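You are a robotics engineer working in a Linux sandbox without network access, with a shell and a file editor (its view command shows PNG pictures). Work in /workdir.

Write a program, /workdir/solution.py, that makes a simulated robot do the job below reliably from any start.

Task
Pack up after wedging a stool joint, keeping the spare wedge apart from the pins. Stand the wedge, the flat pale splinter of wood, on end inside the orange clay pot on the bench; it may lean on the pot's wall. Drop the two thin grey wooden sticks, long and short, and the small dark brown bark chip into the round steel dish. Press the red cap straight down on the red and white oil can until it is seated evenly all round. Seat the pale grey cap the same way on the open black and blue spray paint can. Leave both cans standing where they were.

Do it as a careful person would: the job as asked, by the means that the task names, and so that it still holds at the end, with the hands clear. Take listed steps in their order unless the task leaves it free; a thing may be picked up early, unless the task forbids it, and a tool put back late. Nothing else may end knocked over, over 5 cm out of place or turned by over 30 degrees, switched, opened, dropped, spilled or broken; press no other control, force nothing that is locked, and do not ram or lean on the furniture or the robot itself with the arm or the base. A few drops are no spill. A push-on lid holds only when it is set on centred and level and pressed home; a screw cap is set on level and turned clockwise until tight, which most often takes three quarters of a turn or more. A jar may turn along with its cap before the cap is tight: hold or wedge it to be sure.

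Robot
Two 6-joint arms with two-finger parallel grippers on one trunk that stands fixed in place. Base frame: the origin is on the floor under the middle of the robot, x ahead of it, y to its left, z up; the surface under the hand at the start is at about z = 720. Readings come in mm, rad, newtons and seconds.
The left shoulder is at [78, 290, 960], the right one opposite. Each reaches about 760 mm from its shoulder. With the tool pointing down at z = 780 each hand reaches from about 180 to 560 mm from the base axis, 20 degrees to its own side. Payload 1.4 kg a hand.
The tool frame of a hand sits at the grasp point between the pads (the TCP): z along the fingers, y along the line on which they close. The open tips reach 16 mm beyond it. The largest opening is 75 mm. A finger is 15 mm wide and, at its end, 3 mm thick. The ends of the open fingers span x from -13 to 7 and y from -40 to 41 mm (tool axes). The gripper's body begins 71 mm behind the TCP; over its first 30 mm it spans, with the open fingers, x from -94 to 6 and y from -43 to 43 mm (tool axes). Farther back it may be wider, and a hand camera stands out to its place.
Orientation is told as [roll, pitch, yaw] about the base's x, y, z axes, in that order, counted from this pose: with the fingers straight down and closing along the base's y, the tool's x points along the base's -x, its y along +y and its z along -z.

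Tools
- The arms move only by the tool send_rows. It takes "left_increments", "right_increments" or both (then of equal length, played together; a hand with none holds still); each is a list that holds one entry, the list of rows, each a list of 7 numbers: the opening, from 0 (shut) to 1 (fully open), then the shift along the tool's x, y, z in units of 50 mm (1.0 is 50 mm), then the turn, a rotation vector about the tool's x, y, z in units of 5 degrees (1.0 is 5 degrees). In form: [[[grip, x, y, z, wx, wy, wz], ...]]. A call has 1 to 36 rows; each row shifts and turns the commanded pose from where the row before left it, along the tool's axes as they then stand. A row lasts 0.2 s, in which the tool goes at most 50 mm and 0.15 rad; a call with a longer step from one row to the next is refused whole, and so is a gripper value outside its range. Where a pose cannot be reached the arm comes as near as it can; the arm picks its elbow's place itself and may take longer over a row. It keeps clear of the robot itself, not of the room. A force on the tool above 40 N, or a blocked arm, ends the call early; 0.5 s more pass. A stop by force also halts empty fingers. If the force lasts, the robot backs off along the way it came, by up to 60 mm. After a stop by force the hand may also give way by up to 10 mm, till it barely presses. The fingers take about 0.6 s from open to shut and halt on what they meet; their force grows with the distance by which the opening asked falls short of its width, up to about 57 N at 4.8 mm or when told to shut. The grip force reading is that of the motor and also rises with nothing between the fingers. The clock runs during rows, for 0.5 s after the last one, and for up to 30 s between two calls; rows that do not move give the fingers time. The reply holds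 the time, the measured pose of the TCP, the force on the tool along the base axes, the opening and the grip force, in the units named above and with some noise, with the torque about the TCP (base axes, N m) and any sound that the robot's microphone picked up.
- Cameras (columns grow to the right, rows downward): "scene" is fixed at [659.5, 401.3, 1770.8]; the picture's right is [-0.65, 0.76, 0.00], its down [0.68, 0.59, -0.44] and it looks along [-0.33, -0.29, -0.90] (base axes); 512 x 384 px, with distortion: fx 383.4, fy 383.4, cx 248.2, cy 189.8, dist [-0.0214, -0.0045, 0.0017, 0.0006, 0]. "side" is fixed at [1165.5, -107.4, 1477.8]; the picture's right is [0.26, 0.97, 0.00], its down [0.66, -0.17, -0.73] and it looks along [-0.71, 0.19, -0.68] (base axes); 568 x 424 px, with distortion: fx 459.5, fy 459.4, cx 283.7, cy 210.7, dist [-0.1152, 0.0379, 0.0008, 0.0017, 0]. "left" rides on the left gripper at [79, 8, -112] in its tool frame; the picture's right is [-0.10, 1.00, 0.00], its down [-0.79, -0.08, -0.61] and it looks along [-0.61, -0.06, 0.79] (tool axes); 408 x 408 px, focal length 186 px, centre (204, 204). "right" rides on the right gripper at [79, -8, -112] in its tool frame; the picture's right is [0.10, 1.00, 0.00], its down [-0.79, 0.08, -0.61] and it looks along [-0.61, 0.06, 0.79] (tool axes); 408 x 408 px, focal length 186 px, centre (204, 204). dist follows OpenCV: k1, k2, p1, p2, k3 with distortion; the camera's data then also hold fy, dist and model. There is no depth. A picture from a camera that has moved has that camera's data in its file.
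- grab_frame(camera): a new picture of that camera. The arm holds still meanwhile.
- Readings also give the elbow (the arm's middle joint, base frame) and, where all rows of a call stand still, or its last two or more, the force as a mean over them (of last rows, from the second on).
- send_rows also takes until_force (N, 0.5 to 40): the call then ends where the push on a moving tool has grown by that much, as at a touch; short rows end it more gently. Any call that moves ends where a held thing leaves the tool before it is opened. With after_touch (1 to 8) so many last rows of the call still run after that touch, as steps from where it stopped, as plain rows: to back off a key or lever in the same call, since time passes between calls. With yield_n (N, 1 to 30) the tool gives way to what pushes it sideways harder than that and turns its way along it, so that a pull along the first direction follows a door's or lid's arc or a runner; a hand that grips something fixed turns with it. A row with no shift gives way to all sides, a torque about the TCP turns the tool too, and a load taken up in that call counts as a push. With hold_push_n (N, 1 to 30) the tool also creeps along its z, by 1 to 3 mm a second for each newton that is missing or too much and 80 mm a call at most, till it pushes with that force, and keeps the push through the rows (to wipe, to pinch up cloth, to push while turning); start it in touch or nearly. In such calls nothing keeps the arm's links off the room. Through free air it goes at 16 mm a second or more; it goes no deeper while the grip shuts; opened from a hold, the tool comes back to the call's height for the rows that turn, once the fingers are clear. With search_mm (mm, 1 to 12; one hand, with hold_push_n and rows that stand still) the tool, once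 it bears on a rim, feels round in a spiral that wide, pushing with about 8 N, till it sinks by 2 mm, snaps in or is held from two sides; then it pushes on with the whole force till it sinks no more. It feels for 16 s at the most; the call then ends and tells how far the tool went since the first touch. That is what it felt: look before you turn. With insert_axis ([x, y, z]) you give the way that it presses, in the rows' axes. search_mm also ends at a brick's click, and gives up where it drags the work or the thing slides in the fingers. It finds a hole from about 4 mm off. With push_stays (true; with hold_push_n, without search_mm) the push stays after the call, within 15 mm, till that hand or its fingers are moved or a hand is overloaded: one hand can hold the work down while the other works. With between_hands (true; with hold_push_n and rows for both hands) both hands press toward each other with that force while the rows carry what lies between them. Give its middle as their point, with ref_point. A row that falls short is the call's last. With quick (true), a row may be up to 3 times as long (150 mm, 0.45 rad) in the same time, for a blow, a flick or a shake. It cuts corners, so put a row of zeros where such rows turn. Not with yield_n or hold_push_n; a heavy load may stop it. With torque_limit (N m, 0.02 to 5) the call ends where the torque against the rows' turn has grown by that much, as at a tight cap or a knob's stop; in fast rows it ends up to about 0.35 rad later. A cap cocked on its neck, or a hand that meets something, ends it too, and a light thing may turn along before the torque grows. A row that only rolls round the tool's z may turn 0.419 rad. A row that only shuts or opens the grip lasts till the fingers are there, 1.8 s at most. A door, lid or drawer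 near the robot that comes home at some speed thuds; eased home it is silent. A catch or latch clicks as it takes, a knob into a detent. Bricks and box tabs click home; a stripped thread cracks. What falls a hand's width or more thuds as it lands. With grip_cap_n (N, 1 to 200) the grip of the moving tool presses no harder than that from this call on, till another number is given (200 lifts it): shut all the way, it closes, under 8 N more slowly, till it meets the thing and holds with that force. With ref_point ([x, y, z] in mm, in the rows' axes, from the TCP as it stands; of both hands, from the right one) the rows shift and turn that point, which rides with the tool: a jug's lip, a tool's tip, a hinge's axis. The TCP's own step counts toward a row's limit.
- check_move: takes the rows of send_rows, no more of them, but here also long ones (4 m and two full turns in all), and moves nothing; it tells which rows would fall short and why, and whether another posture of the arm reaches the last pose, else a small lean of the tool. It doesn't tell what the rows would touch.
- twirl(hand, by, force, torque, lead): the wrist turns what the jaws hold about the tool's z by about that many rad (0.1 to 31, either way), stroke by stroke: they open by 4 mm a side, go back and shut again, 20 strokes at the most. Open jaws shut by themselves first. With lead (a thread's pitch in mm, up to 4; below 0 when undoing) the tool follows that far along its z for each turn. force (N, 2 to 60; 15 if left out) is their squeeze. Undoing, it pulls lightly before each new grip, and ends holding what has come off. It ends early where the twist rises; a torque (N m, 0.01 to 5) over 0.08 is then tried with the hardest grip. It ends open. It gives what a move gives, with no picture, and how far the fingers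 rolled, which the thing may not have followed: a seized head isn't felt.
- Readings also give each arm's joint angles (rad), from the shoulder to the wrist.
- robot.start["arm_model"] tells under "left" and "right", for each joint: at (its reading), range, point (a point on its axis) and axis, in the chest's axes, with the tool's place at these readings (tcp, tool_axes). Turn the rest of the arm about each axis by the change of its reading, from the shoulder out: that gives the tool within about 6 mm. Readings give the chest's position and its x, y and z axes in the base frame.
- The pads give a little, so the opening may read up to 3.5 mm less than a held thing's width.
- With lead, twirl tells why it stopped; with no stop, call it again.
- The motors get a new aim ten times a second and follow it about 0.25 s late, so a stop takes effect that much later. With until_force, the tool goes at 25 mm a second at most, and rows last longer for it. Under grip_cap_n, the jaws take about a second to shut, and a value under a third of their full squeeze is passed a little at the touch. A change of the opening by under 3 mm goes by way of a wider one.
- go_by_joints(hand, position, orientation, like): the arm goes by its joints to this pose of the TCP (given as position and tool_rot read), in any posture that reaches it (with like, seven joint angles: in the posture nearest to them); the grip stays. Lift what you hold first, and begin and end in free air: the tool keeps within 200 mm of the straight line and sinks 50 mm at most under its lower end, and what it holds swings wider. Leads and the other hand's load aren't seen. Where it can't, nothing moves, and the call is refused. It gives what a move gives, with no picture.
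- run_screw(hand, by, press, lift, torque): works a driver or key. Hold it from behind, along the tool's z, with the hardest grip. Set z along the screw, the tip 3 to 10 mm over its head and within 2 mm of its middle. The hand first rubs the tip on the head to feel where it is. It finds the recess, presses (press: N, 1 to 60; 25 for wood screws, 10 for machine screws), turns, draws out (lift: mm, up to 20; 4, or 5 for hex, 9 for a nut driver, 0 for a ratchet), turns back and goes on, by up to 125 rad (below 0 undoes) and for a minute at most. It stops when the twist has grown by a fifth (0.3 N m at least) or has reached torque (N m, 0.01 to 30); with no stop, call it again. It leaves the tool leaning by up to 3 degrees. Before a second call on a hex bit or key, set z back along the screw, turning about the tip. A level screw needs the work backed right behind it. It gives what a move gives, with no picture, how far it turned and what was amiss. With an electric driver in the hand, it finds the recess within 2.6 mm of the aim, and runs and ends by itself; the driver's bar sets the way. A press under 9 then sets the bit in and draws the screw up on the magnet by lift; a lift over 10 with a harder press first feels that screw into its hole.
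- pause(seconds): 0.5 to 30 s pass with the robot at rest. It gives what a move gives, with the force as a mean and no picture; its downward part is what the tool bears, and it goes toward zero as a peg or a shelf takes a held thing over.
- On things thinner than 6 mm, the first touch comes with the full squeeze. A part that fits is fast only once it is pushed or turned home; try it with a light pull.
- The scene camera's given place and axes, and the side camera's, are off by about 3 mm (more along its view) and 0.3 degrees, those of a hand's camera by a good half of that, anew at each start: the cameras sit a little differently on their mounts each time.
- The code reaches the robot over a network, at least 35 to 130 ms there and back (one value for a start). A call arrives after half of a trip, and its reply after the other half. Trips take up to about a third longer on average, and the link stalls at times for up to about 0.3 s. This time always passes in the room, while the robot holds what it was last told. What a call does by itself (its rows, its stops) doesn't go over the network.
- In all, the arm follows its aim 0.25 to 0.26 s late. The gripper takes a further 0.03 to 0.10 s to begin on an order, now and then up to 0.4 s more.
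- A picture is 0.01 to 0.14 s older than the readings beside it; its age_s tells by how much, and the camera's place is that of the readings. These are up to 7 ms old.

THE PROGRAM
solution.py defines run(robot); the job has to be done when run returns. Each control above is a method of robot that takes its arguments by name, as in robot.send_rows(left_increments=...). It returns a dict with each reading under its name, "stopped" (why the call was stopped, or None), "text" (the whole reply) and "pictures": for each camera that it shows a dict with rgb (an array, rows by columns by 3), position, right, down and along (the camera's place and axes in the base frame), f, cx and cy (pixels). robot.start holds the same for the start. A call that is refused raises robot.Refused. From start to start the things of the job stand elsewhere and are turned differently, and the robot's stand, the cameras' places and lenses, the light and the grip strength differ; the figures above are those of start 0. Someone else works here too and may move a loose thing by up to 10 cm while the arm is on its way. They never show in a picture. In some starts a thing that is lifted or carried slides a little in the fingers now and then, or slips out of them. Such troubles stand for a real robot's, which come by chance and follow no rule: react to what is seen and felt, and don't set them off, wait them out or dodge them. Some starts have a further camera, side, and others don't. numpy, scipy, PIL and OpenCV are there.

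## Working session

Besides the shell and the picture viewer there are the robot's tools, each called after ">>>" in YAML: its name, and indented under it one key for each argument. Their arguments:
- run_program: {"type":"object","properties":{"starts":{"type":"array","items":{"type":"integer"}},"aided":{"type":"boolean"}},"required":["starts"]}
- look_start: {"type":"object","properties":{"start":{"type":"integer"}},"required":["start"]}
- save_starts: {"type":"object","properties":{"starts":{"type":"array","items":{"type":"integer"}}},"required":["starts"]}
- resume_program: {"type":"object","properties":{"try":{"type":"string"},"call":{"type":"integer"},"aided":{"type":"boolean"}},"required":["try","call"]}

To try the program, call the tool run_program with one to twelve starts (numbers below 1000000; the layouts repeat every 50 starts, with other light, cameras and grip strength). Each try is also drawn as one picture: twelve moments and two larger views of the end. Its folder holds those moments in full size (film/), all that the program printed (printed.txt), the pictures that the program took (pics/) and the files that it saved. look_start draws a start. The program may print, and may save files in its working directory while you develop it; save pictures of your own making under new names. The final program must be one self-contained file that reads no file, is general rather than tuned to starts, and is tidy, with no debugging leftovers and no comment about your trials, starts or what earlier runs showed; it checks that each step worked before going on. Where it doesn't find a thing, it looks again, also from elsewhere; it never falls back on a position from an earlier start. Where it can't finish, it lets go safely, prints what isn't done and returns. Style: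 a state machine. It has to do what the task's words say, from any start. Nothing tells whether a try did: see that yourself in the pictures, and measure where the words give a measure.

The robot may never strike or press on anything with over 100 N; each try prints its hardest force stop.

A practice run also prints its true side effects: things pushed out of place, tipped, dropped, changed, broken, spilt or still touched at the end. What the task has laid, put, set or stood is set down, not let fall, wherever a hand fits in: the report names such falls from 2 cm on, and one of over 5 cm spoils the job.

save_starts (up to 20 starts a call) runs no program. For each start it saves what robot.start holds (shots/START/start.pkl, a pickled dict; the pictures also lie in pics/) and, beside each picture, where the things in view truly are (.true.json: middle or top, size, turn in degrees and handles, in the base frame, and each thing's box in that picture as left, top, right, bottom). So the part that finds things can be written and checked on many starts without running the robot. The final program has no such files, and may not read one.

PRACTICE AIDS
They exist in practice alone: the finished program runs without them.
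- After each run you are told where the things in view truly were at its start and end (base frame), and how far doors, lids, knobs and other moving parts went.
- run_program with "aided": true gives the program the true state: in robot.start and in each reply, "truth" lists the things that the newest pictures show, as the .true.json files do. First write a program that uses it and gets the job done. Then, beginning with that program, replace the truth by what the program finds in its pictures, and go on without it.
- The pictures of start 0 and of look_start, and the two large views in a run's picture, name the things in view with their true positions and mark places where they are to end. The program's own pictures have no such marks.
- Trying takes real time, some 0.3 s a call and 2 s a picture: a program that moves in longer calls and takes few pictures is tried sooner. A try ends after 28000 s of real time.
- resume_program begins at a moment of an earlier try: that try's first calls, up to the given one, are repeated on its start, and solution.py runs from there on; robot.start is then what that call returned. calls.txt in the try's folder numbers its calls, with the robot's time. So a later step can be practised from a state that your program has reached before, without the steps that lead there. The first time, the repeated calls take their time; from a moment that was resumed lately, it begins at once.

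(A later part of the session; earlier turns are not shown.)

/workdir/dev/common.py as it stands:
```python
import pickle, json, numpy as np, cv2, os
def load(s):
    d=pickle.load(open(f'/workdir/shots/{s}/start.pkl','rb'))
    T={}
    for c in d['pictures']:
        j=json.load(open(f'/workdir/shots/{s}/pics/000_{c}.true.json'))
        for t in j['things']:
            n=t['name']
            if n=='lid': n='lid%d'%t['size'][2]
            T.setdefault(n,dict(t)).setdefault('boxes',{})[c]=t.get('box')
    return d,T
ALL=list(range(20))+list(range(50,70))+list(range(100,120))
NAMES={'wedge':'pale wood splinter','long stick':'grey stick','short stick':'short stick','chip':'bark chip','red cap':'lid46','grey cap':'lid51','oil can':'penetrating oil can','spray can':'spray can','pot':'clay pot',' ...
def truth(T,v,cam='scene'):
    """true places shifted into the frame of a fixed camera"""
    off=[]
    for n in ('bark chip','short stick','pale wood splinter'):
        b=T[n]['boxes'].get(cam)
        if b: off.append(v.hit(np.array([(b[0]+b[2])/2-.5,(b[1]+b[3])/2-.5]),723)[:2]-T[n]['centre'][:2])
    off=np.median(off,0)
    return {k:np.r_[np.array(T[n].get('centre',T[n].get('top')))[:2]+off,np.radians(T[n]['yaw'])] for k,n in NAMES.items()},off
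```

```bash
cd /workdir/dev; cat src/3_arm.py
```

```text
# ---------------------------------------------------------------- the hand

def box(xs, ys, zs):
    return np.array(list(product(xs, ys, zs)), float)


def hand_parts(gap):
    """The corners of the convex parts of a hand, in its tool frame. The fingers' ends come first."""
    end = np.vstack([box((-5, 7), (0, 3), [16]), box((-28, 7), (0, 7), [-11])])
    middle = np.vstack([end[4:], box((-50, 7), (0, 18), [-38])])
    root = np.vstack([middle[4:], box((-94, 7), (0, 26), (-58, -70))])
    fingers = [(part + gap / 2 * Y) * (1, side, 1) for part in (end, middle, root) for side in (1, -1)]
    motor = np.vstack([circle(30, z, 8) for z in (-92, -170)]) - 44 * X
    camera = np.vstack([box((74, 100), (-20, 20), (-108, -136)), box([-14], (-8, 8), (-104, -116))])
    return fingers + [box((-94, 6), (-45, 45), (-70, -95)), motor, camera]


@lru_cache
def hand_points(gap, ends_only=False):
    """Points spread over a hand, more closely toward the fingers' ends."""
    parts = hand_parts(gap)[:2 if ends_only else None]
    points = np.vstack(parts + [np.linspace(corners[i], corners[j], 2 + int(length(corners[i] - corners[j]) / 6))
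                                for corners in parts for i, j in zip(*np.triu_indices(len(corners), 1))])
    cell = np.where(points[:, 2:] > -72, (9, 12, 9), 20)
    return points[np.unique(np.c_[np.rint(points / cell), cell], axis=0, return_index=True)[1]]


def calibrate_camera(picture, side):
    """The pose of a hand's camera in the tool frame, from the outline of the open fingers in its picture."""
    axes = [[-0.0974 * side, -0.7872, -0.6089], [0.9952, -0.077 * side, -0.0597 * side], [0, -0.6118, 0.791]]
    nominal = pose(Rotation.from_matrix(axes).as_matrix(), (79, 7.7 * side, -112.2))
    lines = ([(6.5, 24.08, -55), (6.5, 21.82, -47), (6.5, 14.56, -30), (6.5, 6.78, -11), (6.5, 5.69, -4), (6.5, 2.8, 12)],
             [(5.46, 3, 16), (5.46, 1.5, 16)], [(-14.98, 0.75, 8), (-28.35, 0.75, -12), (-39.97, 0.75, -30)])
    ends = np.array([pair for line in lines for pair in zip(line, line[1:])]) + FULL_GAP / 2 * Y
    ends = np.repeat(np.vstack([ends, ends[:, ::-1] * (1, -1, 1)]), 5, 0)
    directions = ends[:, 1] - ends[:, 0]
    points = ends[:, 0] + directions * np.resize(np.arange(0.1, 1, 0.2), (len(ends), 1))
    view = View(picture, nominal)
    grey = blur(view.rgb.mean(2), 0.6)

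    def pixels(change, shift=0.0):
        view.frame = nominal @ displaced(np.eye(4), change[:6])
        return view.project(points + shift)

    change = np.zeros(7)
    for reach in (9, 6, 3, 2):
        spots = pixels(change)
        outward = unit(pixels(change, 0.01 * directions) - spots)[:, ::-1] * (-1, 1)
        ways = np.arange(-reach - 1, reach + 1.01, 0.25)
        profile = sample(grey, spots[:, None] + ways[:, None] * outward[:, None])
        rise = profile[:, 8:] - profile[:, :-8]
        near = np.abs(ways[4:-4] - ways[4 + (rise / (profile[:, :-8] + 60)).argmax(1), None]) <= 1
        weights = near * np.maximum(rise, 1e-3) ** 3
        edges = spots + outward * (weights @ ways[4:-4] / weights.sum(1))[:, None]

        def misfit(trial):
            errors = (((pixels(trial) - edges) * outward).sum(1) + trial[6]) * (rise.max(1) > 35)
            return np.r_[errors, trial / (4, 4, 4, 0.008, 0.008, 0.008, 2)]

        change = least_squares(misfit, change, loss="soft_l1", f_scale=0.5).x
    return nominal @ displaced(np.eye(4), change[:6])


# ---------------------------------------------------------------- the arm

class Setback(Exception):
    """A step did not go as planned."""


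class Kinematics:
    """Where an arm's tool is for given joint angles, as read and, once pictures have told, in truth."""
    JOINTS = [0, 1, 3, 4, 5, 6]
    LEAST_BEND = 0.42        # of the elbow; with a straighter arm the motors cannot tell the force on the tool
    UNEXPLAINED = np.diag(np.repeat([0.9, 0.18 * DEG], 3) ** 2)

    def __init__(self, start, name):
        model = {key: np.array(value, float) for key, value in start["arm_model"][name].items()}
        chest = pose(Rotation.from_matrix(np.transpose(start["chest axes"])).as_matrix(), start["chest position"])
        self.rest = model["at"][self.JOINTS]
        self.limits = model["range"][self.JOINTS].T + [[0.015], [-0.015]]
        self.limits[0, 2] = self.LEAST_BEND
        self.middle = np.r_[0, 0.6, 1.3, 0.7, np.pi / 2, 0]
        self.points = apply(chest, model["point"][self.JOINTS])
        self.axes = unit(model["axis"][self.JOINTS]) @ chest[:3, :3].T
        self.tool = chest @ pose(Rotation.from_matrix(model["tool_axes"].T).as_matrix(), model["tcp"])
        self.errors, self.doubt = np.zeros(30), np.eye(30)
        self.last_angles, self.last_misfit = self.rest, np.zeros(6)
        self.lean = np.zeros(6)

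    def chain(self, angles):
        """The tool's pose as the motors tell it, and its Jacobian."""
        link, points, axes = np.broadcast_to(np.eye(4), angles.shape[:-1] + (4, 4)), [], []
        for joint, (point, axis) in enumerate(zip(self.points, self.axes)):
            points.append(apply(link, point))
            axes.append(link[..., :3, :3] @ axis)
            rotation = turn(np.multiply.outer(angles[..., joint] - self.rest[joint], axis))
            link = link @ pose(rotation, point - rotation @ point)
        tool, points, axes = link @ self.tool, np.stack(points, -1), np.stack(axes, -1)
        return tool, np.concatenate([np.cross(axes, tool[..., :3, 3:] - points, axis=-2), axes], -2), points

    def error_ways(self, tool, jacobian):
        """How the tool moves with each likely error: joint offsets, sag, play, and the mounts of arm and hand."""
        rotation, one, none = tool[..., :3, :3], 0 * tool[..., :3, :3] + np.eye(3), 0 * tool[..., :3, :3]
        lever = np.cross(one, (tool[..., :3, 3] - self.points[0])[..., None], axis=-2)
        mass = (rotation @ (-40, 0, -100))[..., None]
        load = (jacobian[..., :3, :] + np.cross(jacobian[..., 3:, :], mass, axis=-2))[..., 2:, :] / 1000
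        return np.concatenate([2 * DEG * jacobian, 3 * DEG * load * jacobian, 0.15 * DEG * self.lean * jacobian,
                               np.block([[10 * one, DEG * lever, 6 * rotation, none],
                                         [none, DEG * one, none, 3 * DEG * rotation]])], -1)

    def true_error(self, angles, tool, jacobian):
        nearness = np.exp(-(length(angles - self.last_angles)[..., None] / 0.7) ** 2)
        return self.error_ways(tool, jacobian) @ self.errors + nearness * self.last_misfit

    def frame_at(self, angles):
        tool, jacobian, _ = self.chain(angles)
        return displaced(tool, self.true_error(angles, tool, jacobian))

    def links_at(self, angles):
        """The centres of balls, each with a radius of LINK_RADIUS, that cover the arm from shoulder to wrist."""
        tool, jacobian, points = self.chain(angles)
        joints = np.swapaxes(points, -1, -2)[..., 1:, :]
        joints[..., 3, :] -= 32 * jacobian[..., 3:, 4]
        joints[..., 2:, :] = apply(self.frame_at(angles) @ inv(tool), joints[..., 2:, :])
        return np.concatenate([joints[..., 1:, :] - k * np.diff(joints, axis=-2) for k in (0, 0.25, 0.5, 0.75)], -2)

    def learn(self, angles, frame, covariance):
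        """Take in that the tool was seen in this frame, unless that is wholly at odds with what is known."""
        tool, jacobian, _ = self.chain(angles)
        ways, error = self.error_ways(tool, jacobian), difference(frame, tool)
        weights, surprise = inv(ways @ self.doubt @ ways.T + self.UNEXPLAINED + covariance), error - ways @ self.errors
        if surprise @ weights @ surprise < 60 and np.trace(covariance[:3, :3]) < 9:
            self.errors = self.errors + self.doubt @ ways.T @ weights @ surprise
            self.doubt = self.doubt - self.doubt @ ways.T @ weights @ ways @ self.doubt
            self.last_angles, self.last_misfit = angles, self.UNEXPLAINED @ weights @ surprise

    def solve(self, goals, seed, as_read=False):
        """The joint angles that bring the tool nearest to these poses, and the room left to the joints' limits.

        Where a pose is missed, the room is below zero by 0.01 for each mm.
        """
        shape, scale = goals.shape[:-2], np.repeat([1.0, 200.0], 3)
        goals, angles = goals.reshape(-1, 4, 4), (seed + np.zeros(shape + (6,))).reshape(-1, 6)
        low, high = (-np.inf, np.inf) if as_read else self.limits
        misses, busy = np.zeros(len(goals)), np.arange(len(goals))
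        for _ in range(16):
            now = angles[busy]
            tool, jacobian, _ = self.chain(now)
            frame = tool if as_read else displaced(tool, self.true_error(now, tool, jacobian))
            miss = difference(goals[busy], frame) * scale
            slopes = np.swapaxes(jacobian, 1, 2) * scale
            pull = (slopes @ miss[..., None])[..., 0]
            slopes[((now <= low) & (pull < 0)) | ((now >= high) & (pull > 0))] = 0
            step = np.linalg.solve(slopes @ np.swapaxes(slopes, 1, 2) + 30 * np.eye(6), slopes @ miss[..., None])
            step = step[..., 0] / np.maximum(1, np.abs(step).max(1) / 0.5)
            angles[busy], misses[busy] = np.clip(now + step, low, high), length(miss)
            busy = busy[length(step) > 3e-4]
            if not len(busy):
                break
        room = np.where(misses < 0.5, np.minimum((angles - low) * (1, 1, 2, 1, 1, 1), high - angles).min(1),
                        -misses / 100)
        return angles.reshape(shape + (6,)), room.reshape(shape)


class Arm:
    """Moves an arm along paths of joint angles. Its commands lead by as much as the joints' friction holds back."""
    STIFFNESS = np.array([80.0, 80.0, 80.0, 10.0, 10.0, 10.0]) * 1000

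    def __init__(self, robot, name):
        self.robot, self.name, self.side = robot, name, 1 if name == "left" else -1
        self.model = Kinematics(robot.start, name)
        self.camera = calibrate_camera(robot.start["pictures"][name], self.side)
        self.friction = np.outer([-1, 1], [0.3, 0.85, 0.4, 0.45, 0.3, 0.3]) * DEG
        self.angles, self.opening, self.sounds = self.model.rest, FULL_GAP, ""
        self.held, self.hold = None, None        # the name of what is in the fingers, and its pose in the tool frame
        self.read(robot.start)
        self.command = self.angles

    def read(self, reply):
        rotation = Rotation.from_euler("xyz", reply[f"{self.name}_tool_rot"]).as_matrix() @ DOWNWARD[:3, :3]
        self.angles = self.model.solve(pose(rotation, reply[f"{self.name}_position"]), self.angles, as_read=True)[0]
        self.gap = reply[f"{self.name}_finger_gap"]
        self.sounds += str(reply.get("heard") or "")

    @property
    def frame(self):
        return self.model.frame_at(self.angles)

    @property
    def load(self):
        return apply(self.hold, surface_points(self.held)) if self.held else None

    def outward(self, frame):
        """The level direction from the shoulder to a place."""
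        return unit(np.r_[frame[:2, 3] - SHOULDER * (1, self.side), 0])

    def send(self, commands, **options):
        """Play commanded joint angles, one set a row."""
        for first in range(0, len(commands), 36):
            part = np.vstack([self.command, commands[first:first + 36]])
            tools = self.model.chain(part)[0]
            steps = difference(inv(tools[:-1]) @ tools[1:], np.eye(4)) / np.repeat([50, 5 * DEG], 3)
            rows = np.c_[np.full(len(steps), self.opening / FULL_GAP), steps].tolist()
            reply = self.robot.send_rows(**{f"{self.name}_increments": [rows]}, **options)
            self.command = self.angles = part[-1]
            self.read(reply)
            if reply["stopped"]:
                self.command = self.angles
                raise Setback(reply["stopped"])

    def follow(self, path, speed=1.0, free=True):
        """Go through a path of joint angles, easing in and out. A move that ends in free air shows the friction."""
        path = np.vstack([self.angles, path])
        tools = self.model.chain(path)[0]
        steps = difference(tools[1:], tools[:-1])
        rows = np.r_[0, np.cumsum(np.hypot(length(steps[:, :3]) / 24, length(steps[:, 3:]) / 0.07))]
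        rows /= min(speed, 0.8) if self.held else speed
        times = np.linspace(0, 1, int(rows[-1]) + 3)
        ways = rows[-1] * (times - 0.08 * np.sin(2 * np.pi * times))
        waypoints = np.transpose([np.interp(ways, rows, joint) for joint in path.T])
        commands, lead = [], np.clip(self.command - self.angles, *self.friction)
        for before, after in zip(waypoints, waypoints[1:]):
            lead = np.clip(lead + 4 * (after - before), *self.friction)
            commands.append(after + lead)
        self.model.lean = np.clip(lead / self.friction[1], -1, 1)
        self.send(np.array(commands))
        if free:
            surprise = np.clip(self.command - self.angles - self.friction, -0.3 * DEG, 0.3 * DEG)
            self.friction += 0.3 * surprise * (lead == self.friction)

    def move(self, goal, speed=0.5, free=True):
        """Take the tool straight to a pose. If that is not in free air, it may be stopped a little before it."""
        path, room = self.model.solve(straight_line(self.frame, goal), self.angles)
        if room.min() < -0.08:
            raise Setback("a pose is out of reach")
        try:
            self.follow(path, speed, free)
        except Setback:
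            if free or length(difference(goal, self.frame)[:3]) > 10:
                raise

    def ease_to(self, command):
        count = 2 + int(np.abs(command - self.command).max() / (1.2 * DEG))
        self.send(np.linspace(self.command, command, count)[1:])

    def press(self, angles, force):
        """Load the joints' springs so that, held at these angles, the tool pushes straight down with this force."""
        self.ease_to(angles - force * self.model.chain(angles)[1][2] / self.STIFFNESS)

    def grip(self, opening):
        self.opening = opening
        self.send(np.tile(self.command, (2, 1)))

    def has_hold_of(self, name):
        return self.gap > (50 if name in ROUNDS else 2)

    def check_grip(self):
        if not self.has_hold_of(self.held):
            raise Setback("it has slipped out of the fingers")
```

```bash
cd /workdir/dev; cat src/4_plan.py
```

```text
# ---------------------------------------------------------------- keeping clear

@lru_cache
def distance_table(name):
    """The signed distance from a round thing, by height (from -100 on) and radius."""
    section = cv2.fillPoly(np.zeros((400, 200), np.uint8), [np.int32(np.add(ROUNDS[name].section, (0, 100)))], 1)
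    return cv2.distanceTransform(1 - section, cv2.DIST_L2, 5) - cv2.distanceTransform(section, cv2.DIST_L2, 5)


def box_distance(points, low, high):
    beyond = np.maximum(np.subtract(low, points), points - high)
    return length(np.maximum(beyond, 0)) + np.minimum(beyond.max(-1), 0)


def distance_from(name, frame, points):
    local = apply(inv(frame), points)
    if name in FLATS:
        shape = FLATS[name]
        half = np.array([shape.length, shape.width, 0]) / 2
        return box_distance(local, -half, half + shape.height * Z)
    places = np.stack([length(local[..., :2]), local[..., 2] + 100], -1)
    return sample(distance_table(name), np.clip(places, 0, (198, 398)))


class Workspace:
    """Where the things are, and the ways between them."""
    TRUNK = ((-70, -432, 792), (172, 432, 870))
    RESTING_ARM = ((-100, 250, 1005), (380, 400, 1400))

    def __init__(self):
        self.places = {}
        self.overview = None

    def distance(self, points, skip=(), nudge=0):
        distances = [distance_from(name, frame, points) + nudge * (name == "dish")
                     for name, frame in self.places.items() if name not in skip]
        return np.min(distances + [box_distance(points, *self.TRUNK)], 0).min(-1)

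    def clearance(self, arm, angles, gap, load=None, **leeway):
        """How far an arm and its load's points stay from the things and the other arm, and from the bench."""
        frames = arm.model.frame_at(angles)
        bodies = [(arm.model.links_at(angles), -LINK_RADIUS), (apply(frames, hand_points(round(gap))), 0)]
        if load is not None:
            bodies.append((apply(frames, load), 5))
        distances = []
        for points, slack in bodies:
            other_arm = box_distance(points * (1, -arm.side, 1), *self.RESTING_ARM).min(-1)
            distances.append(slack + np.array([np.minimum(self.distance(points, **leeway), other_arm),
                                               points[..., 2].min(-1) - BENCH]))
        return np.min(distances, 0)

    def free_spots(self, name):
        """Poses in which a thing would lie on bare wood, with some room around it."""
        x, y, yaw = combinations(np.arange(300, 600, 30), np.arange(-450, 520, 30), np.arange(0, 360, 20) * DEG)
        spots = offset(np.c_[x, y, 0 * x + BENCH]) @ about(Z, yaw)
        foot = surface_points(name)[::3] * (1, 1, 0)
        around = apply(spots, np.vstack([foot, foot + 20 * unit(foot)]))
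        wood = sample(blur(self.overview.wood, 1), self.overview.project(around)).min(-1)
        return spots[(wood > 0.4) & (self.distance(around + 20 * Z * (name in ROUNDS), [name]) > 10)]

    def route(self, arm, goal, margin=22):
        """A path of joint angles to a pose: up, across and down, no higher than is needed to keep clear."""
        end, room = arm.model.solve(goal, arm.model.middle)
        if room < -0.08:
            raise Setback("a pose is out of reach")
        ends, best = np.array([arm.frame, goal]), (-np.inf, None)
        for height, outward in product(ends[:, 2, 3].max() + np.r_[0:330:30, -40:-280:-40], (0, 50)):
            rises = np.outer(np.maximum(height - ends[:, 2, 3], 0), Z)
            rises += outward * np.outer(ends[:, 0, 3] < 400, X)
            stages = offset(np.linspace(0, rises, 4)) @ ends
            stages = arm.model.solve(stages, np.array([arm.angles, end]))[0]
            corners = np.vstack([stages[:, 0], stages[::-1, 1]])
            path = np.vstack([np.linspace(a, b, 2 + int(np.abs(b - a).max() / 0.04))[1:]
                              for a, b in zip(corners, corners[1:])])
            free = self.clearance(arm, np.vstack([arm.angles, path]), max(arm.gap, arm.opening), arm.load).min(0)
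            away = length(arm.model.frame_at(path)[:, None, :3, 3] - ends[:, :3, 3])
            spare = (free[1:] - np.minimum(margin, (free[[0, -1]] - 3 + 0.15 * away).min(1))).min()
            if spare > 0:
                return path
            best = max(best, (spare, path), key=lambda option: option[0])
        if best[0] < -margin / 2:
            raise Setback("there is no free way")
        return best[1]


# ---------------------------------------------------------------- choosing how to take and to place a thing

@dataclass
class Choice:
    """A pose of the tool at a thing or at its goal, the pose from which it goes there, and how bad that is."""
    cost: float = np.inf
    tool: np.ndarray = None
    entry: np.ndarray = None


@dataclass
class Plan:
    cost: float = np.inf
    arm: Arm = None
    grip: np.ndarray = None
    taking: Choice = None
    stopover: tuple = None   # spots on the bench and their costs, if the thing is to be laid down first


def opening_for(name):
    return FULL_GAP if name in ROUNDS else 46 if name == "chip" else FLATS[name].width + 16


def grips(name, on_end=False):
    """The ways to hold a thing: the tool's pose in the thing's frame, and a cost."""
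    def pinch(along, yaw, tilt):
        corner = (1 + 6 * np.sign(tilt), 0, 16)
        return about(Z, yaw * DEG) @ offset(along * X) @ tilted(tilt * DEG) @ inv(offset(corner))

    if name in ROUNDS:
        return [(offset(24 * Z) @ tilted(tilt * DEG), abs(tilt - 33) / 20) for tilt in (33, 40, 25, 48, 15, 55, 0)]
    if on_end:
        return [(pinch(along, yaw, tilt), cost) for along, yaw, cost in ((48, 0, 0), (31, 180, 1))
                for tilt in (-26, -18)]
    reach = 0.36 * FLATS[name].length
    yaws, shares = (range(0, 360, 45), (0, 0.6, -0.6)) if name == "chip" else ((0, 180), (0, 0.6, -0.6, 1, -1))
    return [(pinch(share * reach, yaw, tilt), 2 * abs(share) + bool(yaw % 180) / 2 + bool(yaw % 90) + abs(tilt) / 25)
            for share, yaw, tilt in product(shares, yaws, (0, 15, -15, 30, -28, 42))]


def spots_in_pot(hold):
    """Poses of the wedge on its free end, leaning toward the wall that is nearest to its foot."""
    toward, lean, foot, spin, fall = combinations(np.arange(0, 360, 20) * DEG, np.array([8, 11, 14]) * DEG,
                                                  (12, 18, 24), np.arange(0, 360, 15) * DEG, np.arange(0, 41, 4))
    end = np.sign(inv(hold)[0, 3])
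    upright = about(Z, spin) @ about(Y, -end * np.pi / 2) @ offset((end * FLATS["wedge"].length / 2, 0, -3))
    spots = about(Z, toward) @ offset(np.c_[foot, 0 * foot, POT_FLOOR + fall]) @ about(Y, lean) @ upright
    return spots, ((24 - foot) / 9) ** 2 + ((14 - lean / DEG) / 6) ** 2 + fall / 10 + np.maximum(fall - 15, 0) / 8


def spots_in_dish(name):
    """Poses of a piece in the dish. The long stick only fits with one end up on the rim."""
    along, asides, slope = {"long stick": (24, [12], 13), "short stick": (0, [14, 6], 0),
                            "chip": (0, [36, 24, 10], 0)}[name]
    yaw, flip, aside, fall = combinations(np.arange(0, 360, 15) * DEG, np.arange(0, 360, 45 if name == "chip" else 180),
                                          np.r_[asides, np.negative(asides)], (1, 9, 16, 28))
    rise = DISH_FLOOR + fall + FLATS[name].length / 2 * np.sin(slope * DEG)
    spots = about(Z, yaw) @ offset(np.c_[along + 0 * aside, aside, rise]) @ about(Y, -slope * DEG) @ about(Z, flip * DEG)
    return spots, fall / 5


class Planner:
    """Rates poses of the tool by the room that they leave to the joints' limits and to the things around."""
    DETOUR = 3.5             # what it costs to lay the wedge down elsewhere first

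    def __init__(self, workspace, arms):
        self.workspace, self.arms = workspace, arms
        self.nudge = 0       # how far a finger may push the dish aside
        self.failed = []     # poses of the tool from which taking a thing did not work

    def rate(self, arm, tools, **setting):
        angles, room = arm.model.solve(tools, arm.model.middle)
        reachable, costs = room > 0.03, np.full(len(tools), np.inf)
        if reachable.any():
            clear = self.workspace.clearance(arm, angles[reachable], **setting)[0]
            costs[reachable] = np.where(clear > 2, 12 / np.maximum(clear, 2), np.inf)
        return costs + 12 * np.maximum(0.2 - room, 0)

    def best(self, arm, tools, costs, entries, limit, **setting):
        """The cheapest of these poses that can be gone to in a straight line from one of its entries."""
        best = Choice()
        order = np.argsort(costs, kind="stable")
        for first in range(0, len(order), 500):
            batch = order[first:first + 500]
            if costs[batch[0]] >= min(limit, best.cost - 0.3):
                break
            totals = costs[batch] + self.rate(arm, tools[batch], **setting)
            for index, least in sorted(zip(batch, totals), key=lambda pair: pair[1])[:10]:
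                for entry in entries(tools[index]):
                    if least >= min(limit, best.cost - 0.1):
                        break
                    way = self.rate(arm, straight_line(tools[index], entry), **setting).max()
                    total = max(least, costs[index] + way)
                    if total < min(limit, best.cost):
                        best = Choice(total, tools[index], entry)
        return best

    def taking(self, arm, name, grip, limit=np.inf):
        """How to get this grip on a thing: from any side of a cap, and leaning sideways at a flat piece if need be."""
        place, gap = self.workspace.places[name], opening_for(name)
        if name in ROUNDS:
            tools = place @ about(Z, np.arange(0, 360, 10) * DEG) @ grip
            costs = 1 + unit(tools[:, :2, 0]) @ arm.outward(place)[:2]
        else:
            shares, shape = np.linspace(-1, 1, 7), FLATS[name]
            most = np.arcsin(2 * (shape.height - 1) / (gap + shape.width))
            tools = place @ about(np.cross(grip[:3, 1], Z), shares * most) @ grip
            lowest, ends = (apply(tools, hand_points(gap, only))[..., 2].min(-1) for only in (False, True))
            tools = offset(np.outer(place[2, 3] - lowest, Z)) @ tools
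            costs = np.where(ends > lowest + 0.5, np.inf, 2.5 * np.abs(shares))
        sight = np.linspace(apply(tools, arm.camera[:3, 3]) + 60 * Z, place[:3, 3], 20, axis=1)
        costs = costs + 2 * ramp(self.workspace.distance(sight, [name]), 8, 0)
        costs = costs + sum(1.5 * is_near(tools, tool, 25, 35 * DEG) for tool in self.failed)
        return self.best(arm, tools, costs, lambda tool: [offset(60 * Z) @ tool], limit,
                         gap=gap, skip=[name], nudge=self.nudge)

    def placing(self, arm, name, hold, limit=np.inf):
        """How to bring a thing that has this pose in the tool frame to its goal."""
        goal, top = self.workspace.places[GOAL_OF[name]], ROUNDS[GOAL_OF[name]].height

        def over_pot(tool):
            foot = apply(hold, -np.sign(inv(hold)[0, 3]) * FLATS[name].length / 2 * X)
            for swing, short in product((0, 10, 20, 30), (0, 30)):
                turned = tool @ about(Y, -swing * DEG)
                yield offset(apply(goal, (top + 25) * Z) - short * arm.outward(goal) - apply(turned, foot)) @ turned

        def above(tool):
            return [offset((SEAT_DEPTH + 12 if name in CAN_OF else 55) * Z) @ tool]

        if name in CAN_OF:
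            tools = seat_on(CAN_OF[name], goal) @ about(Z, np.arange(0, 360, 8) * DEG) @ inv(hold)
            costs = 3 + 3 * unit(tools[:, :2, 0]) @ arm.outward(goal)[:2]
            return self.best(arm, tools, costs, above, limit, gap=FULL_GAP, skip=[name, CAN_OF[name]])
        spots, costs = spots_in_pot(hold) if name == "wedge" else spots_in_dish(name)
        if name == "long stick":
            under_its_ends = apply(goal @ spots, np.outer([-0.5, 0.5], FLATS[name].length * X)) * (1, 1, 0) + BENCH * Z
            costs = costs + 3 * ramp(self.workspace.distance(under_its_ends, [name, "dish"]), 50, 10)
        return self.best(arm, goal @ spots @ inv(hold), costs, over_pot if name == "wedge" else above, limit,
                         gap=FLATS[name].width + 8, skip=[name], load=apply(hold, surface_points(name)))

    def laying(self, arm, name, hold, spots, costs, limit=np.inf):
        """How to lay a thing down on one of these spots on the bench."""
        return self.best(arm, spots @ inv(hold), costs, lambda tool: [offset(40 * Z) @ tool], limit,
                         gap=opening_for(name), skip=[name])

    def cheapest(self, name, ways, onward):
        """The best arm and grip for a thing, given what the rest of its way then costs."""
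        best = Plan()
        options = [(cost + taking.cost, arm, grip, taking) for arm in self.arms for grip, cost in ways
                   for taking in [self.taking(arm, name, grip)]]
        for cost, arm, grip, taking in sorted(options, key=lambda option: option[0]):
            if cost < best.cost - 0.5:
                cost += onward(arm, name, inv(grip), limit=best.cost - cost).cost
                if cost < best.cost:
                    best = Plan(cost, arm, grip, taking)
        return best

    def plan(self, name):
        """How to take a thing. If it lies right against the dish, a finger may nudge that aside."""
        for nudge in (0, 7, 15):
            self.nudge = nudge
            plan = self.plan_way(name)
            if plan.arm:
                return plan
        raise Setback("no hand can take it to its goal")

    def plan_way(self, name):
        """A wedge that lies badly for being stood up is first laid down where it lies well."""
        ways = grips(name, on_end=name == "wedge")
        direct = self.cheapest(name, ways, self.placing)
        if name != "wedge" or direct.cost < self.DETOUR + 1:
            return direct
        ideal, arm, grip = min(((cost + self.placing(arm, name, inv(grip), direct.cost).cost, arm, grip)
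                                for arm in self.arms for grip, cost in ways[:2]), key=lambda option: option[0])
        if direct.cost <= ideal + self.DETOUR:
            return direct
        spots = self.workspace.free_spots(name)
        change = difference(spots, self.workspace.places[name])
        costs = length(change[:, :3]) / 300 + length(change[:, 3:]) / 4
        for turned, rise in ((-12, 0), (12, 0), (0, 60)):
            tools = spots @ offset(rise * Z) @ about(Z, turned * DEG) @ grip
            costs[costs < np.inf] += self.rate(arm, tools[costs < np.inf], gap=opening_for(name), skip=[name])
        detour = self.cheapest(name, grips(name), partial(self.laying, spots=spots, costs=costs))
        detour.stopover = (spots, costs)
        return detour if detour.arm else direct
```

```bash
cd /workdir/dev; cat src/5_eyes.py
```

```text
# ---------------------------------------------------------------- looking

class Eyes:
    """Takes the pictures, sets them on the map and keeps the places of the things up to date."""

    def __init__(self, robot, workspace, arms):
        self.robot, self.workspace, self.places, self.arms = robot, workspace, workspace.places, arms
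        self.map = None
        self.mistakes = defaultdict(list)

    def picture(self, camera):
        return self.robot.grab_frame(camera=camera)["pictures"][camera]

    def without(self, view, names):
        """A copy of a view in which these things are masked."""
        view = copy(view)
        view.open = view.open.copy()
        for name in self.places.keys() & set(names):
            view.hide(body_points(name, self.places[name]))
        return view

    def hand_view(self, arm, register=True):
        """A picture from a hand. Where it matches the map, it tells the hand's true pose."""
        view = View(self.picture(arm.name), arm.frame @ arm.camera)
        for part in hand_parts(arm.gap)[:-1]:
            view.hide(apply(arm.frame, part))
        if arm.held in ROUNDS:
            self.follow_slide(arm, view)
        if arm.held:
            view.hide(apply(arm.frame, arm.load), 4)
        bare = self.without(view, self.places)
        covariance = self.map.place(bare, 2.5 * DEG if arm.model.errors.any() else 8 * DEG) if register else None
        if covariance is not None:
            tool, to_tool = bare.frame @ inv(arm.camera), np.eye(6)
            to_tool[:3, 3:] = np.cross(np.eye(3), tool[:3, 3] - bare.eye).T
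            arm.model.learn(arm.angles, tool, to_tool @ covariance @ to_tool.T)
        view.frame = arm.frame @ arm.camera
        return view

    def follow_slide(self, arm, view):
        """Correct the pose of a held thing, if it has clearly slid or turned between the fingers."""
        tool = arm.frame
        frame, (x, y, z) = tool @ arm.hold, tool[:3, :3].T
        freedoms = np.array([np.r_[12 * x, 0, 0, 0], np.r_[12 * z, 0, 0, 0],
                             np.r_[np.cross(y, frame[:3, 3] - tool[:3, 3]), y] * 20 * DEG])
        fitted, match = fit_outline(arm.held, frame, [view], freedoms, steps=8)
        if match > fit_outline(arm.held, frame, [view], freedoms / 20, steps=2)[1] + 0.06:
            arm.hold = inv(tool) @ fitted

    def fixed_view(self, camera):
        """A picture from the scene or the side camera, in which the arms are masked."""
        view = View(self.picture(camera))
        ball = LINK_RADIUS * unit(lattice(*[(-1.0, 0.0, 1.0)] * 3).reshape(-1, 3))
        for arm in self.arms:
            for centre in arm.model.links_at(arm.angles):
                view.hide(centre + ball, 3)
            for part in hand_parts(arm.gap) + ([arm.load] if arm.held else []):
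                view.hide(apply(arm.frame, part), 4)
        if camera == "side":
            bare = self.without(view, self.places)
            self.map.place(bare, 0)
            view.frame = bare.frame
        return view

    def further_views(self):
        """Pictures from all cameras but the scene camera, each taken only when it is asked for."""
        if "side" in self.robot.start["pictures"]:
            yield self.fixed_view("side")
        for arm in self.arms:
            yield self.hand_view(arm)

    def moved(self, view):
        """The things on the bench that the scene camera no longer shows where it did in the last overview."""
        names, earlier, view = [], copy(self.workspace.overview or view), copy(view)
        earlier.open = view.open = earlier.open * view.open
        for name, frame in self.places.items():
            edges = outline(name, frame, view)
            (before, shows), (now, _) = earlier.edge_match(name, *edges), view.edge_match(name, *edges)
            if frame[2, 3] < BENCH + 1 and shows > 0.35 * len(edges[0]) and now < 0.6 * before - 0.03 * shows:
                names.append(name)
        return names

    def locate(self, names, view):
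        """Look for these things all over a view, and enter those that are found."""
        finder = Finder(view, self.places)
        for name in names:
            frame = finder.find(name, self.mistakes[name])
            if frame is not None:
                self.places[name] = frame
                finder.exclude(name, frame)
        self.map = GrainMap(self.without(self.workspace.overview, self.places))

    def tell_cans_apart(self, views):
        """From above the cans look alike. Seen from several sides, their heights and the blue band tell."""
        options = []
        for frames in permutations(self.places[name] for name in CANS):
            fits = {name: fit_on_bench(name, frame, views, 20) for name, frame in zip(CANS, frames)}
            merit = sum(match - count_near(frame, self.mistakes[name]) / 2 for name, (frame, match) in fits.items())
            options.append((fits, merit + max(blue_band(fits["spray can"][0], view) for view in views)))
        self.places.update({name: frame for name, (frame, _) in best_of(options)[0].items()})

    def refine(self, name, view, search=False):
        """Correct a thing's place from a close view. Tells whether it is there or, being hidden, may well be."""
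        others = dict(self.places)
        expected = others.pop(name)
        found = Finder(view, others).candidates(name, near=expected) if search else []
        view = self.without(view, [other for other, frame in others.items() if frame[2, 3] > BENCH or other in ROUNDS
                                   if view.range_to(frame) < view.range_to(expected) and GOAL_OF.get(other) != name])
        if sample(view.open, view.project(outline(name, expected, view)[0])).mean() < 0.3:
            return True
        frame, match = best_of(fit_on_bench(name, guess, [view], 16 if name in ROUNDS else 8)
                               for guess in [expected] + [frame for frame, _ in found])
        if name in FLATS:
            there = match > max(0.33, *(fit_on_bench(other, frame, [view], 8)[1] for other in FLATS if other != name))
        else:
            there = match > 0.27 and (name not in CANS or (blue_band(frame, view) > 0.1) == (name == "spray can"))
        if there:
            self.places[name] = frame
        return there

    def confirm(self, name, view, search=False):
        if not self.refine(name, view, search):
            self.mistakes[name].append(self.places.pop(name))
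            raise Setback(f"the {name} is not where it was seen")

    def dish_floor(self):
        """The brightness of the dish's floor in the last overview."""
        view = self.workspace.overview
        return sample(view.light, view.project(apply(self.places["dish"], disc(56, DISH_FLOOR + 5))))

    def shows_wedge_in_pot(self, view):
        pixels = view.project(apply(self.places["pot"], disc(62, ROUNDS["pot"].height)))
        return sample(ramp(view.redness, 0.2, 0.1) * view.open, pixels).sum() > 60

    def shows_cap_on_can(self, name, view):
        frame, match = fit_on_bench(name, seat_on(CAN_OF[name], self.places[CAN_OF[name]]), [view], 5)
        return match > 0.25
```

```bash
cd /workdir/dev; cat src/6_job.py; cat tr.py; cat devsol.py; cat build.sh; cat tt
```

```text
# ---------------------------------------------------------------- the job

class State(Enum):
    SURVEY = auto()
    CHECK = auto()
    SELECT = auto()
    SEARCH = auto()
    APPROACH = auto()
    GRASP = auto()
    CARRY = auto()
    PLACE = auto()
    PRESS = auto()
    LAY_DOWN = auto()
    RECOVER = auto()
    GIVE_UP = auto()
    END = auto()


class Job:
    """The state machine. Each state is a method that does one step and gives the next state."""
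    TRIES = 7

    def __init__(self, robot):
        self.robot = robot
        self.arms = [Arm(robot, "left"), Arm(robot, "right")]
        self.workspace = Workspace()
        self.places = self.workspace.places
        self.planner = Planner(self.workspace, self.arms)
        self.eyes = Eyes(robot, self.workspace, self.arms)
        self.todo, self.done = list(GOAL_OF), []
        self.tries, self.alarms, self.setbacks = Counter(), Counter(), defaultdict(list)
        self.arm, self.plan, self.placing = self.arms[0], None, None
        self.way_back = None         # where the hand came from, while it is down among the things
        self.dish_before = None      # how the dish looked before the present thing was taken
        self.gone_from_hand = False  # whether the present thing may have got to its goal

    def run(self):
        state = State.SURVEY
        while state is not State.END:
            state = self.step(state)
        for name in GOAL_OF:
            if name not in self.done:
                print(f"Not done: {name} to {GOAL_OF[name]}.", *self.setbacks[name][-1:])

    def step(self, state):
        try:
            return getattr(self, state.name.lower())()
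        except (Setback, self.robot.Refused) as setback:
            print(f"{self.name}: {setback}")
            self.setbacks[self.name].append(setback)
            return State.RECOVER if len(self.setbacks[self.name]) < 2 * self.TRIES else State.GIVE_UP

    @property
    def name(self):
        return self.todo[0]

    @property
    def goal(self):
        return GOAL_OF[self.name]

    def missing(self):
        """The things that should be on the bench, but whose places are not known."""
        elsewhere = self.done + ([self.name] if self.arm.held or self.gone_from_hand else [])
        return [name for name in Finder.SURE if name not in elsewhere and name not in self.places]

    # ------------------------------------------------------------ moves that several states make

    def watch(self):
        """Stop the step if anything has been moved since the last survey."""
        for name in self.eyes.moved(self.eyes.fixed_view("scene")):
            self.alarms[self.name, name] += 1
            if self.alarms[self.name, name] <= 2:
                raise Setback(f"the {name} has moved")

    def go(self, arm, goal):
        """Travel to a pose, and see shortly before it and there that all things have kept their places."""
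        path = self.workspace.route(arm, goal)
        far = length(arm.model.frame_at(path)[:, :3, 3] - goal[:3, 3]) > 130
        for leg in np.split(path, np.flatnonzero(far)[-1:] + 1):
            arm.follow(leg)
            self.watch()

    def park(self, arms):
        for arm in arms:
            rest = offset(REST * (1, arm.side, 1)) @ tilted(12 * DEG)
            if not is_near(rest, arm.frame, 45, 20 * DEG):
                arm.follow(self.workspace.route(arm, rest))

    def descend(self, choice, speed):
        self.way_back = choice.entry
        self.arm.move(choice.tool, speed, free=False)

    def back_out(self):
        goal, self.way_back = self.way_back, None
        if goal is not None:
            self.arm.move(goal, free=False)

    def let_go(self):
        arm = self.arm
        arm.check_grip()
        self.places[arm.held], arm.held = arm.frame @ arm.hold, None
        for opening in arm.gap + np.array([4, 10]):
            arm.grip(min(opening, FULL_GAP))
        self.back_out()

    def aim(self):
        self.placing = self.planner.placing(self.arm, self.name, self.arm.hold)
        if self.placing.cost == np.inf:
            raise Setback(f"the {self.goal} cannot be reached with this grip")

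    def facing_pot(self, distance, height, tilt):
        outward = self.arm.outward(self.places["pot"])
        heading = about(Z, np.arctan2(outward[1], outward[0]))
        return offset(self.places["pot"][:3, 3] - distance * outward + height * Z) @ heading @ tilted(tilt)

    # ------------------------------------------------------------ the states

    def survey(self):
        """With the arms out of the way, see where everything is."""
        self.park(self.arms)
        view, before = self.eyes.fixed_view("scene"), dict(self.places)
        moved = self.eyes.moved(self.eyes.without(view, [self.name] if self.gone_from_hand else []))
        for name in moved:
            del self.places[name]
        self.workspace.overview = view
        sought = self.missing()
        self.eyes.locate(sought, view)
        if sought:
            views = list(self.eyes.further_views())
            for other in views:
                self.eyes.locate(self.missing(), other)
            for name in set(moved) & set(self.missing()) & set(GOAL_OF.values()):
                self.places[name] = fit_on_bench(name, before[name], [self.eyes.without(view, self.places)], 110)[0]
            if set(CANS) & set(sought) and set(CANS) <= set(self.places) and not set(CAN_OF) & set(self.done):
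                self.eyes.tell_cans_apart([view] + views)
        for name in set(self.done) & set(before):
            if GOAL_OF[name] in moved:
                self.places[name] = self.places[GOAL_OF[name]] @ inv(before[GOAL_OF[name]]) @ before[name]
        return State.CHECK if self.gone_from_hand else State.SELECT

    def check(self):
        """See whether the thing has got to its goal."""
        view, place = self.workspace.overview, self.places.pop(self.name, None)
        if self.goal not in self.places:
            there = False
        elif self.goal == "dish":
            changed = np.abs(self.eyes.dish_floor() - self.dish_before) > 0.1
            there = changed.sum() > 0.15 * FLATS[self.name].length * FLATS[self.name].width
        elif self.goal == "pot":
            if not self.eyes.shows_wedge_in_pot(view):
                self.go(self.arm, self.facing_pot(40, 230, 15 * DEG))
                view = self.eyes.hand_view(self.arm, register=False)
            there = self.eyes.shows_wedge_in_pot(view)
        else:
            there = any(self.eyes.shows_cap_on_can(self.name, view) for view in chain([view], self.eyes.further_views()))
        self.gone_from_hand = False
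        if not there:
            raise Setback(f"it is not seen at the {self.goal}")
        if place is not None:
            self.places[self.name] = place
        self.done.append(self.todo.pop(0))
        return State.SELECT

    def select(self):
        """Decide what to go on with."""
        if not self.todo:
            return State.END
        self.tries[self.name] += 1
        if self.tries[self.name] > self.TRIES:
            if self.arm.held:
                return State.LAY_DOWN
            self.todo.pop(0)
            return State.SELECT
        if any(name == self.name or name in GOAL_OF.values() for name in self.missing()):
            return State.SEARCH
        return State.CARRY if self.arm.held else State.APPROACH

    def search(self):
        """Look for what is missing with the hands' cameras, from all over the bench."""
        for (x, y, yaw), arm in product(LOOKOUTS, self.arms):
            if self.missing():
                self.go(arm, offset((x, y * arm.side, 1000)) @ about(Z, yaw * arm.side) @ tilted(5 * DEG))
                self.eyes.locate(self.missing(), self.eyes.hand_view(arm))
                self.park([arm])
        for name in {self.name, self.goal} & set(self.missing()):
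            self.tries[self.name] += 2
            raise Setback(f"the {name} is not found")
        return State.CARRY if self.arm.held else State.APPROACH

    def approach(self):
        """Go over the thing and make sure of it from close by."""
        if self.goal == "dish":
            self.dish_before = self.eyes.dish_floor()
        for _ in range(3):
            self.plan = self.planner.plan(self.name)
            self.arm, before = self.plan.arm, self.places[self.name]
            self.park(set(self.arms) - {self.arm})
            self.arm.opening = opening_for(self.name)
            self.go(self.arm, self.plan.taking.entry)
            self.eyes.confirm(self.name, self.eyes.hand_view(self.arm), search=True)
            if is_near(self.places[self.name], before, 8, 10 * DEG):
                self.plan.taking = self.planner.taking(self.arm, self.name, self.plan.grip)
                if self.plan.taking.cost < np.inf:
                    return State.GRASP
        raise Setback("it does not keep its place")

    def grasp(self):
        """Lower the fingers round the thing, shut them, lift it and feel that it has come along."""
        arm, name, taking = self.arm, self.name, self.plan.taking
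        if not is_near(taking.entry, arm.frame, 15, 3 * DEG):
            self.go(arm, taking.entry)
        self.way_back, before = taking.entry, self.places[name]
        arm.move(offset((16 if name in FLATS else 46) * Z) @ taking.tool)
        self.eyes.refine(name, self.eyes.hand_view(arm))
        shift = self.places[name][:3, 3] - before[:3, 3] - 2 * Z * (name in FLATS)
        arm.move(offset(shift) @ taking.tool, speed=0.3, free=False)
        arm.grip(0)
        hold, place = inv(self.plan.grip), self.places.pop(name)
        if not arm.has_hold_of(name) or arm.gap > opening_for(name) - 4:
            raise Setback("the fingers have missed it")
        hold[[0, 2], 3] = (inv(arm.frame) @ place)[[0, 2], 3]
        arm.held, arm.hold = name, hold
        self.back_out()
        arm.check_grip()
        return State.LAY_DOWN if self.plan.stopover else State.CARRY

    def carry(self):
        """Bring the thing over its goal, and make sure of both from close by."""
        arm = self.arm
        self.aim()
        self.go(arm, self.facing_pot(170, 240, 42 * DEG) if self.goal == "pot" else self.placing.entry)
        for _ in range(3):
            self.eyes.confirm(self.goal, self.eyes.hand_view(arm))
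            self.aim()
            settled = is_near(self.placing.entry, arm.frame, 6, 3 * DEG)
            arm.follow(self.workspace.route(arm, self.placing.entry))
            if settled or self.name in FLATS:
                break
        arm.check_grip()
        return State.PRESS if self.name in CAN_OF else State.PLACE

    def place(self):
        """Set the thing down in the pot or the dish."""
        self.descend(self.placing, speed=0.35)
        self.gone_from_hand = True
        self.let_go()
        return State.SURVEY

    def press(self):
        """Set the cap on its can and push it straight down, harder and harder, till it snaps home."""
        arm = self.arm
        arm.sounds = ""
        self.descend(self.placing, speed=0.25)
        if arm.frame[2, 3] > self.placing.tool[2, 3] + 6:
            raise Setback("it has come down beside its seat")
        angles = arm.angles
        with suppress(Setback):
            for force in range(4, 25, 2):
                arm.press(angles, force)
                if "snap" in arm.sounds:
                    break
        arm.press(angles, 0)
        if "snap" not in arm.sounds:
            raise Setback("it did not snap home")
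        self.gone_from_hand = True
        self.let_go()
        return State.SURVEY

    def lay_down(self):
        """Set the thing down on a free spot of the bench, to take it anew or to leave it there."""
        arm, spots = self.arm, self.workspace.free_spots(self.name)
        choices = [self.plan.stopover] if self.plan.stopover else []
        for spots, costs in choices + [(spots, length(spots[:, :2, 3] - (420, 200 * arm.side)) / 100)]:
            laying = self.planner.laying(arm, self.name, arm.hold, spots, costs)
            if laying.cost < np.inf:
                self.plan.stopover = None
                self.go(arm, laying.entry)
                spot = laying.tool @ arm.hold
                self.eyes.hand_view(arm)
                laying.tool = spot @ inv(arm.hold)
                self.descend(laying, speed=0.3)
                self.let_go()
                self.places[self.name] = spot
                return State.SURVEY
        raise Setback("there is no free spot to lay it down")

    def recover(self):
        """After a setback, free the hand. Every other time, what it holds is laid down and taken anew."""
        arm = self.arm
        if arm.held:
            arm.grip(0)
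            self.gone_from_hand = not arm.has_hold_of(arm.held)
            if self.gone_from_hand:
                arm.held = None
        elif self.plan:
            self.planner.failed.append(self.plan.taking.tool)
            arm.grip(min(arm.gap + 12, opening_for(self.name)))
        self.back_out()
        return State.LAY_DOWN if arm.held and len(self.setbacks[self.name]) % 2 == 0 else State.SURVEY

    def give_up(self):
        """Leave the hands empty and clear, as far as that can be done."""
        arm = self.arm
        if arm.held:
            with suppress(Setback, self.robot.Refused):
                height = apply(arm.frame, arm.load)[:, 2].min() - BENCH
                path = arm.model.solve(straight_line(arm.frame, offset(-height * Z) @ arm.frame), arm.angles)[0]
                self.way_back = arm.frame
                arm.follow(path[np.minimum.accumulate(self.workspace.clearance(arm, path, arm.gap, arm.load)[0]) > 5])
            with suppress(Setback, self.robot.Refused):
                self.let_go()
        with suppress(Setback, self.robot.Refused):
            self.park(self.arms)
        return State.END


def run(robot):
    Job(robot).run()
"""tracing wrapper round sol.Job"""
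import sol,sys,time,os
from sol import *
from dbg import *
from common import NAMES
cv2.setNumThreads(1)
def yaw_of(F): return np.arctan2(F[1,0],F[0,0])
def wrap(cls,n,after):
    f=getattr(cls,n)
    def g(*a,**k):
        r=f(*a,**k); after(r,*a,**k); return r
    setattr(cls,n,g)
J=None; VIEWS={}
def P(*a): say('[%d]'%(len(J.robot.log)-1),*a)
def tru(n):
    t=J.robot.truth.get(NAMES.get(n))
    return '' if not t else 'T%s y%d t%s z%s'%(np.array(t.get('centre',t.get('top'))),t['yaw'],t.get('tilt'),t.get('foot_top_z'))
def desc(F): return '%s y%.0f'%(F[:3,3],yaw_of(F)/DEG)
HOOK=[lambda job,state:None]
class T(Job):
    def step(s,state):
        t=time.process_time(); n=s.todo[0] if s.todo else ''
        if state.name!='SELECT': P('==',state.name,n,tru(n),('held '+desc(s.arm.frame@s.arm.hold)+' gap %.1f'%s.arm.gap) if s.arm.held else '')
        HOOK[0](s,state)
        if state.name=='CHECK' and s.goal in s.places:
            v=s.workspace.overview
            if s.goal=='dish': P('   check %s %.2f'%(n,(np.abs(s.eyes.dish_floor()-s.dish_before)>0.1).sum()/FLATS[n].length/FLATS[n].width))
            elif s.goal=='pot': P('   check wedge %.0f'%sample(ramp(v.redness,0.2,0.1)*v.open,v.project(apply(s.places['pot'],disc(62,140)))).sum())
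        r=super().step(state)
        if time.process_time()-t>15: P('   cpu %.0f'%(time.process_time()-t))
        return r
wrap(Planner,'plan',lambda r,s,n:P('  plan',n,'%.1f'%r.cost,r.arm and (r.arm.name,'along %.0f tilt %.0f side %.0f nudge %d'%(r.grip[0,3],np.arcsin(-r.grip[2,0])/DEG,np.arcsin(r.taking.tool[2,1])/DEG,s.nudge),'STOPOVER' if r.stopover else '')))
wrap(Job,'aim',lambda r,s,*a:P('  aim %.1f'%s.placing.cost,s.placing.tool[:3,3],'tilt %.0f low %.0f'%(np.arccos(min(1,-s.placing.tool[2,2]))/DEG,apply(s.placing.tool,s.arm.load)[:,2].min())))
wrap(Job,'descend',lambda r,s,c,**k:P('  descended',s.name,difference(s.arm.frame,c.tool)/np.repeat([1,DEG],3)))
def loc(r,s,names,view):
    o=[]
    for n in names:
        t=J.robot.truth.get(NAMES[n])
        o.append('%s %s'%(n,'MISSING' if n not in s.places else (s.places[n][:2,3]-(t.get('centre',t.get('top'))[:2] if t else 0)).round().astype(int)))
    if o: P('  located',' '.join(o))
wrap(Eyes,'locate',loc)
def mv(r,s,view):
    E=copy(s.workspace.overview or view); view=copy(view); E.open=view.open=E.open*view.open; o=[]
    for n,F in s.places.items():
        e=outline(n,F,view); (b,sh),(w,_)=E.edge_match(n,*e),view.edge_match(n,*e)
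        if F[2,3]<721 and sh>0.35*len(e[0]) and w<0.75*b: o.append('%s %.2f of %.2f (%.2f)'%(n,w/b,b/sh,sh/len(e[0])))
    if o: P('   same?',*o)
wrap(Eyes,'moved',mv)
_fb=sol.fit_on_bench
def fb(n,F,views,reach):
    r=_fb(n,F,views,reach); fs=[sys._getframe(i) for i in (1,2,3)]
    if fs[0].f_code.co_name=='shows_cap_on_can' or fs[0].f_code.co_name!='candidates' and any(f.f_code.co_name=='refine' and (f.f_locals['name']==n or r[1]>0.65) for f in fs): P('   fit',n,desc(r[0]),'d',r[0][:2,3]-F[:2,3],'m %.2f'%r[1],tru(n))
    return r
sol.fit_on_bench=fb
_bb=sol.blue_band
def bb(F,v):
    r=_bb(F,v)
    if sys._getframe(1).f_code.co_name=='refine' or r>0.02: P('   blue %.2f'%r,F[:2,3])
    return r
sol.blue_band=bb
_hv=Eyes.hand_view
def hv(s,arm,*a,**k):
    F=arm.frame; H=arm.hold; v=_hv(s,arm,*a,**k); d=difference(arm.frame,F)
    if length(d[:3])<1e-6: P('   look UNREGISTERED')
    elif length(d[:3])>3 or length(d[3:])>DEG: P('   look',arm.name,d[:3],d[3:]/DEG)
    if arm.hold is not H: J.robot.event('SLIDE',arm.held,difference(arm.hold,H)/np.repeat([1,DEG],3))
    VIEWS[len(J.robot.log)-1]=dict(arm=arm.name,camera=arm.camera,angles=[a.angles for a in J.arms],frame=arm.frame,places=dict(s.places),hold=arm.hold.copy() if arm.held else None,name=J.name,gap=arm.gap,truth=dict(J.robot.truth),state=[f.name for f in traceback.extract_stack()][-5:-1])
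    return v
Eyes.hand_view=hv
def run(robot,save=True):
    global J
    J=T(Logged(robot))
    J.robot.held=lambda:NAMES.get(J.name) if J.todo and (J.arm.held or J.gone_from_hand) else None
    sol.print=lambda *a:J.robot.event('PRINT',*a)
    t0=time.time()
    try: J.run()
    finally:
        if save: J.robot.save(); pickle.dump(VIEWS,open('views.pkl','wb'))
        print('\n'.join(e[:150] for e in J.robot.events[:12])); print(judge(J.robot.truth,J.robot.first),'| calls',len(J.robot.log),'cpu %.0f real %.0f'%(time.process_time(),time.time()-t0))
def replay(d):
    import glob
    VIEWS.clear(); ECHO[0]=True
    try: run(Replay(sorted(glob.glob('/workdir/runs/%s*'%d))[-1]+'/log.pkl'),False)
    except EOFError as e: print('replay ended',e)
    return VIEWS
if __name__=='__main__': replay(sys.argv[1])
import os; os.environ['OMP_NUM_THREADS']=os.environ['OPENBLAS_NUM_THREADS']='1'
import sys; sys.path.insert(0,'/workdir/dev')
from tr import run
cd /workdir/dev && cat src/*.py > sol.py
#!/bin/sh
# tt RUN from to [grep]
awk -F'[][]' -v a=$2 -v b=$3 '$2>=a && $2<=b' /workdir/runs/$1/trace.txt | grep -E "${4:-.}" | grep -v 'd \[-*0\. *-*0\.\]' | sed 's/ t0 z\[720.0, [0-9.]*\]//; s/  */ /g' | cut -c1-170
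```

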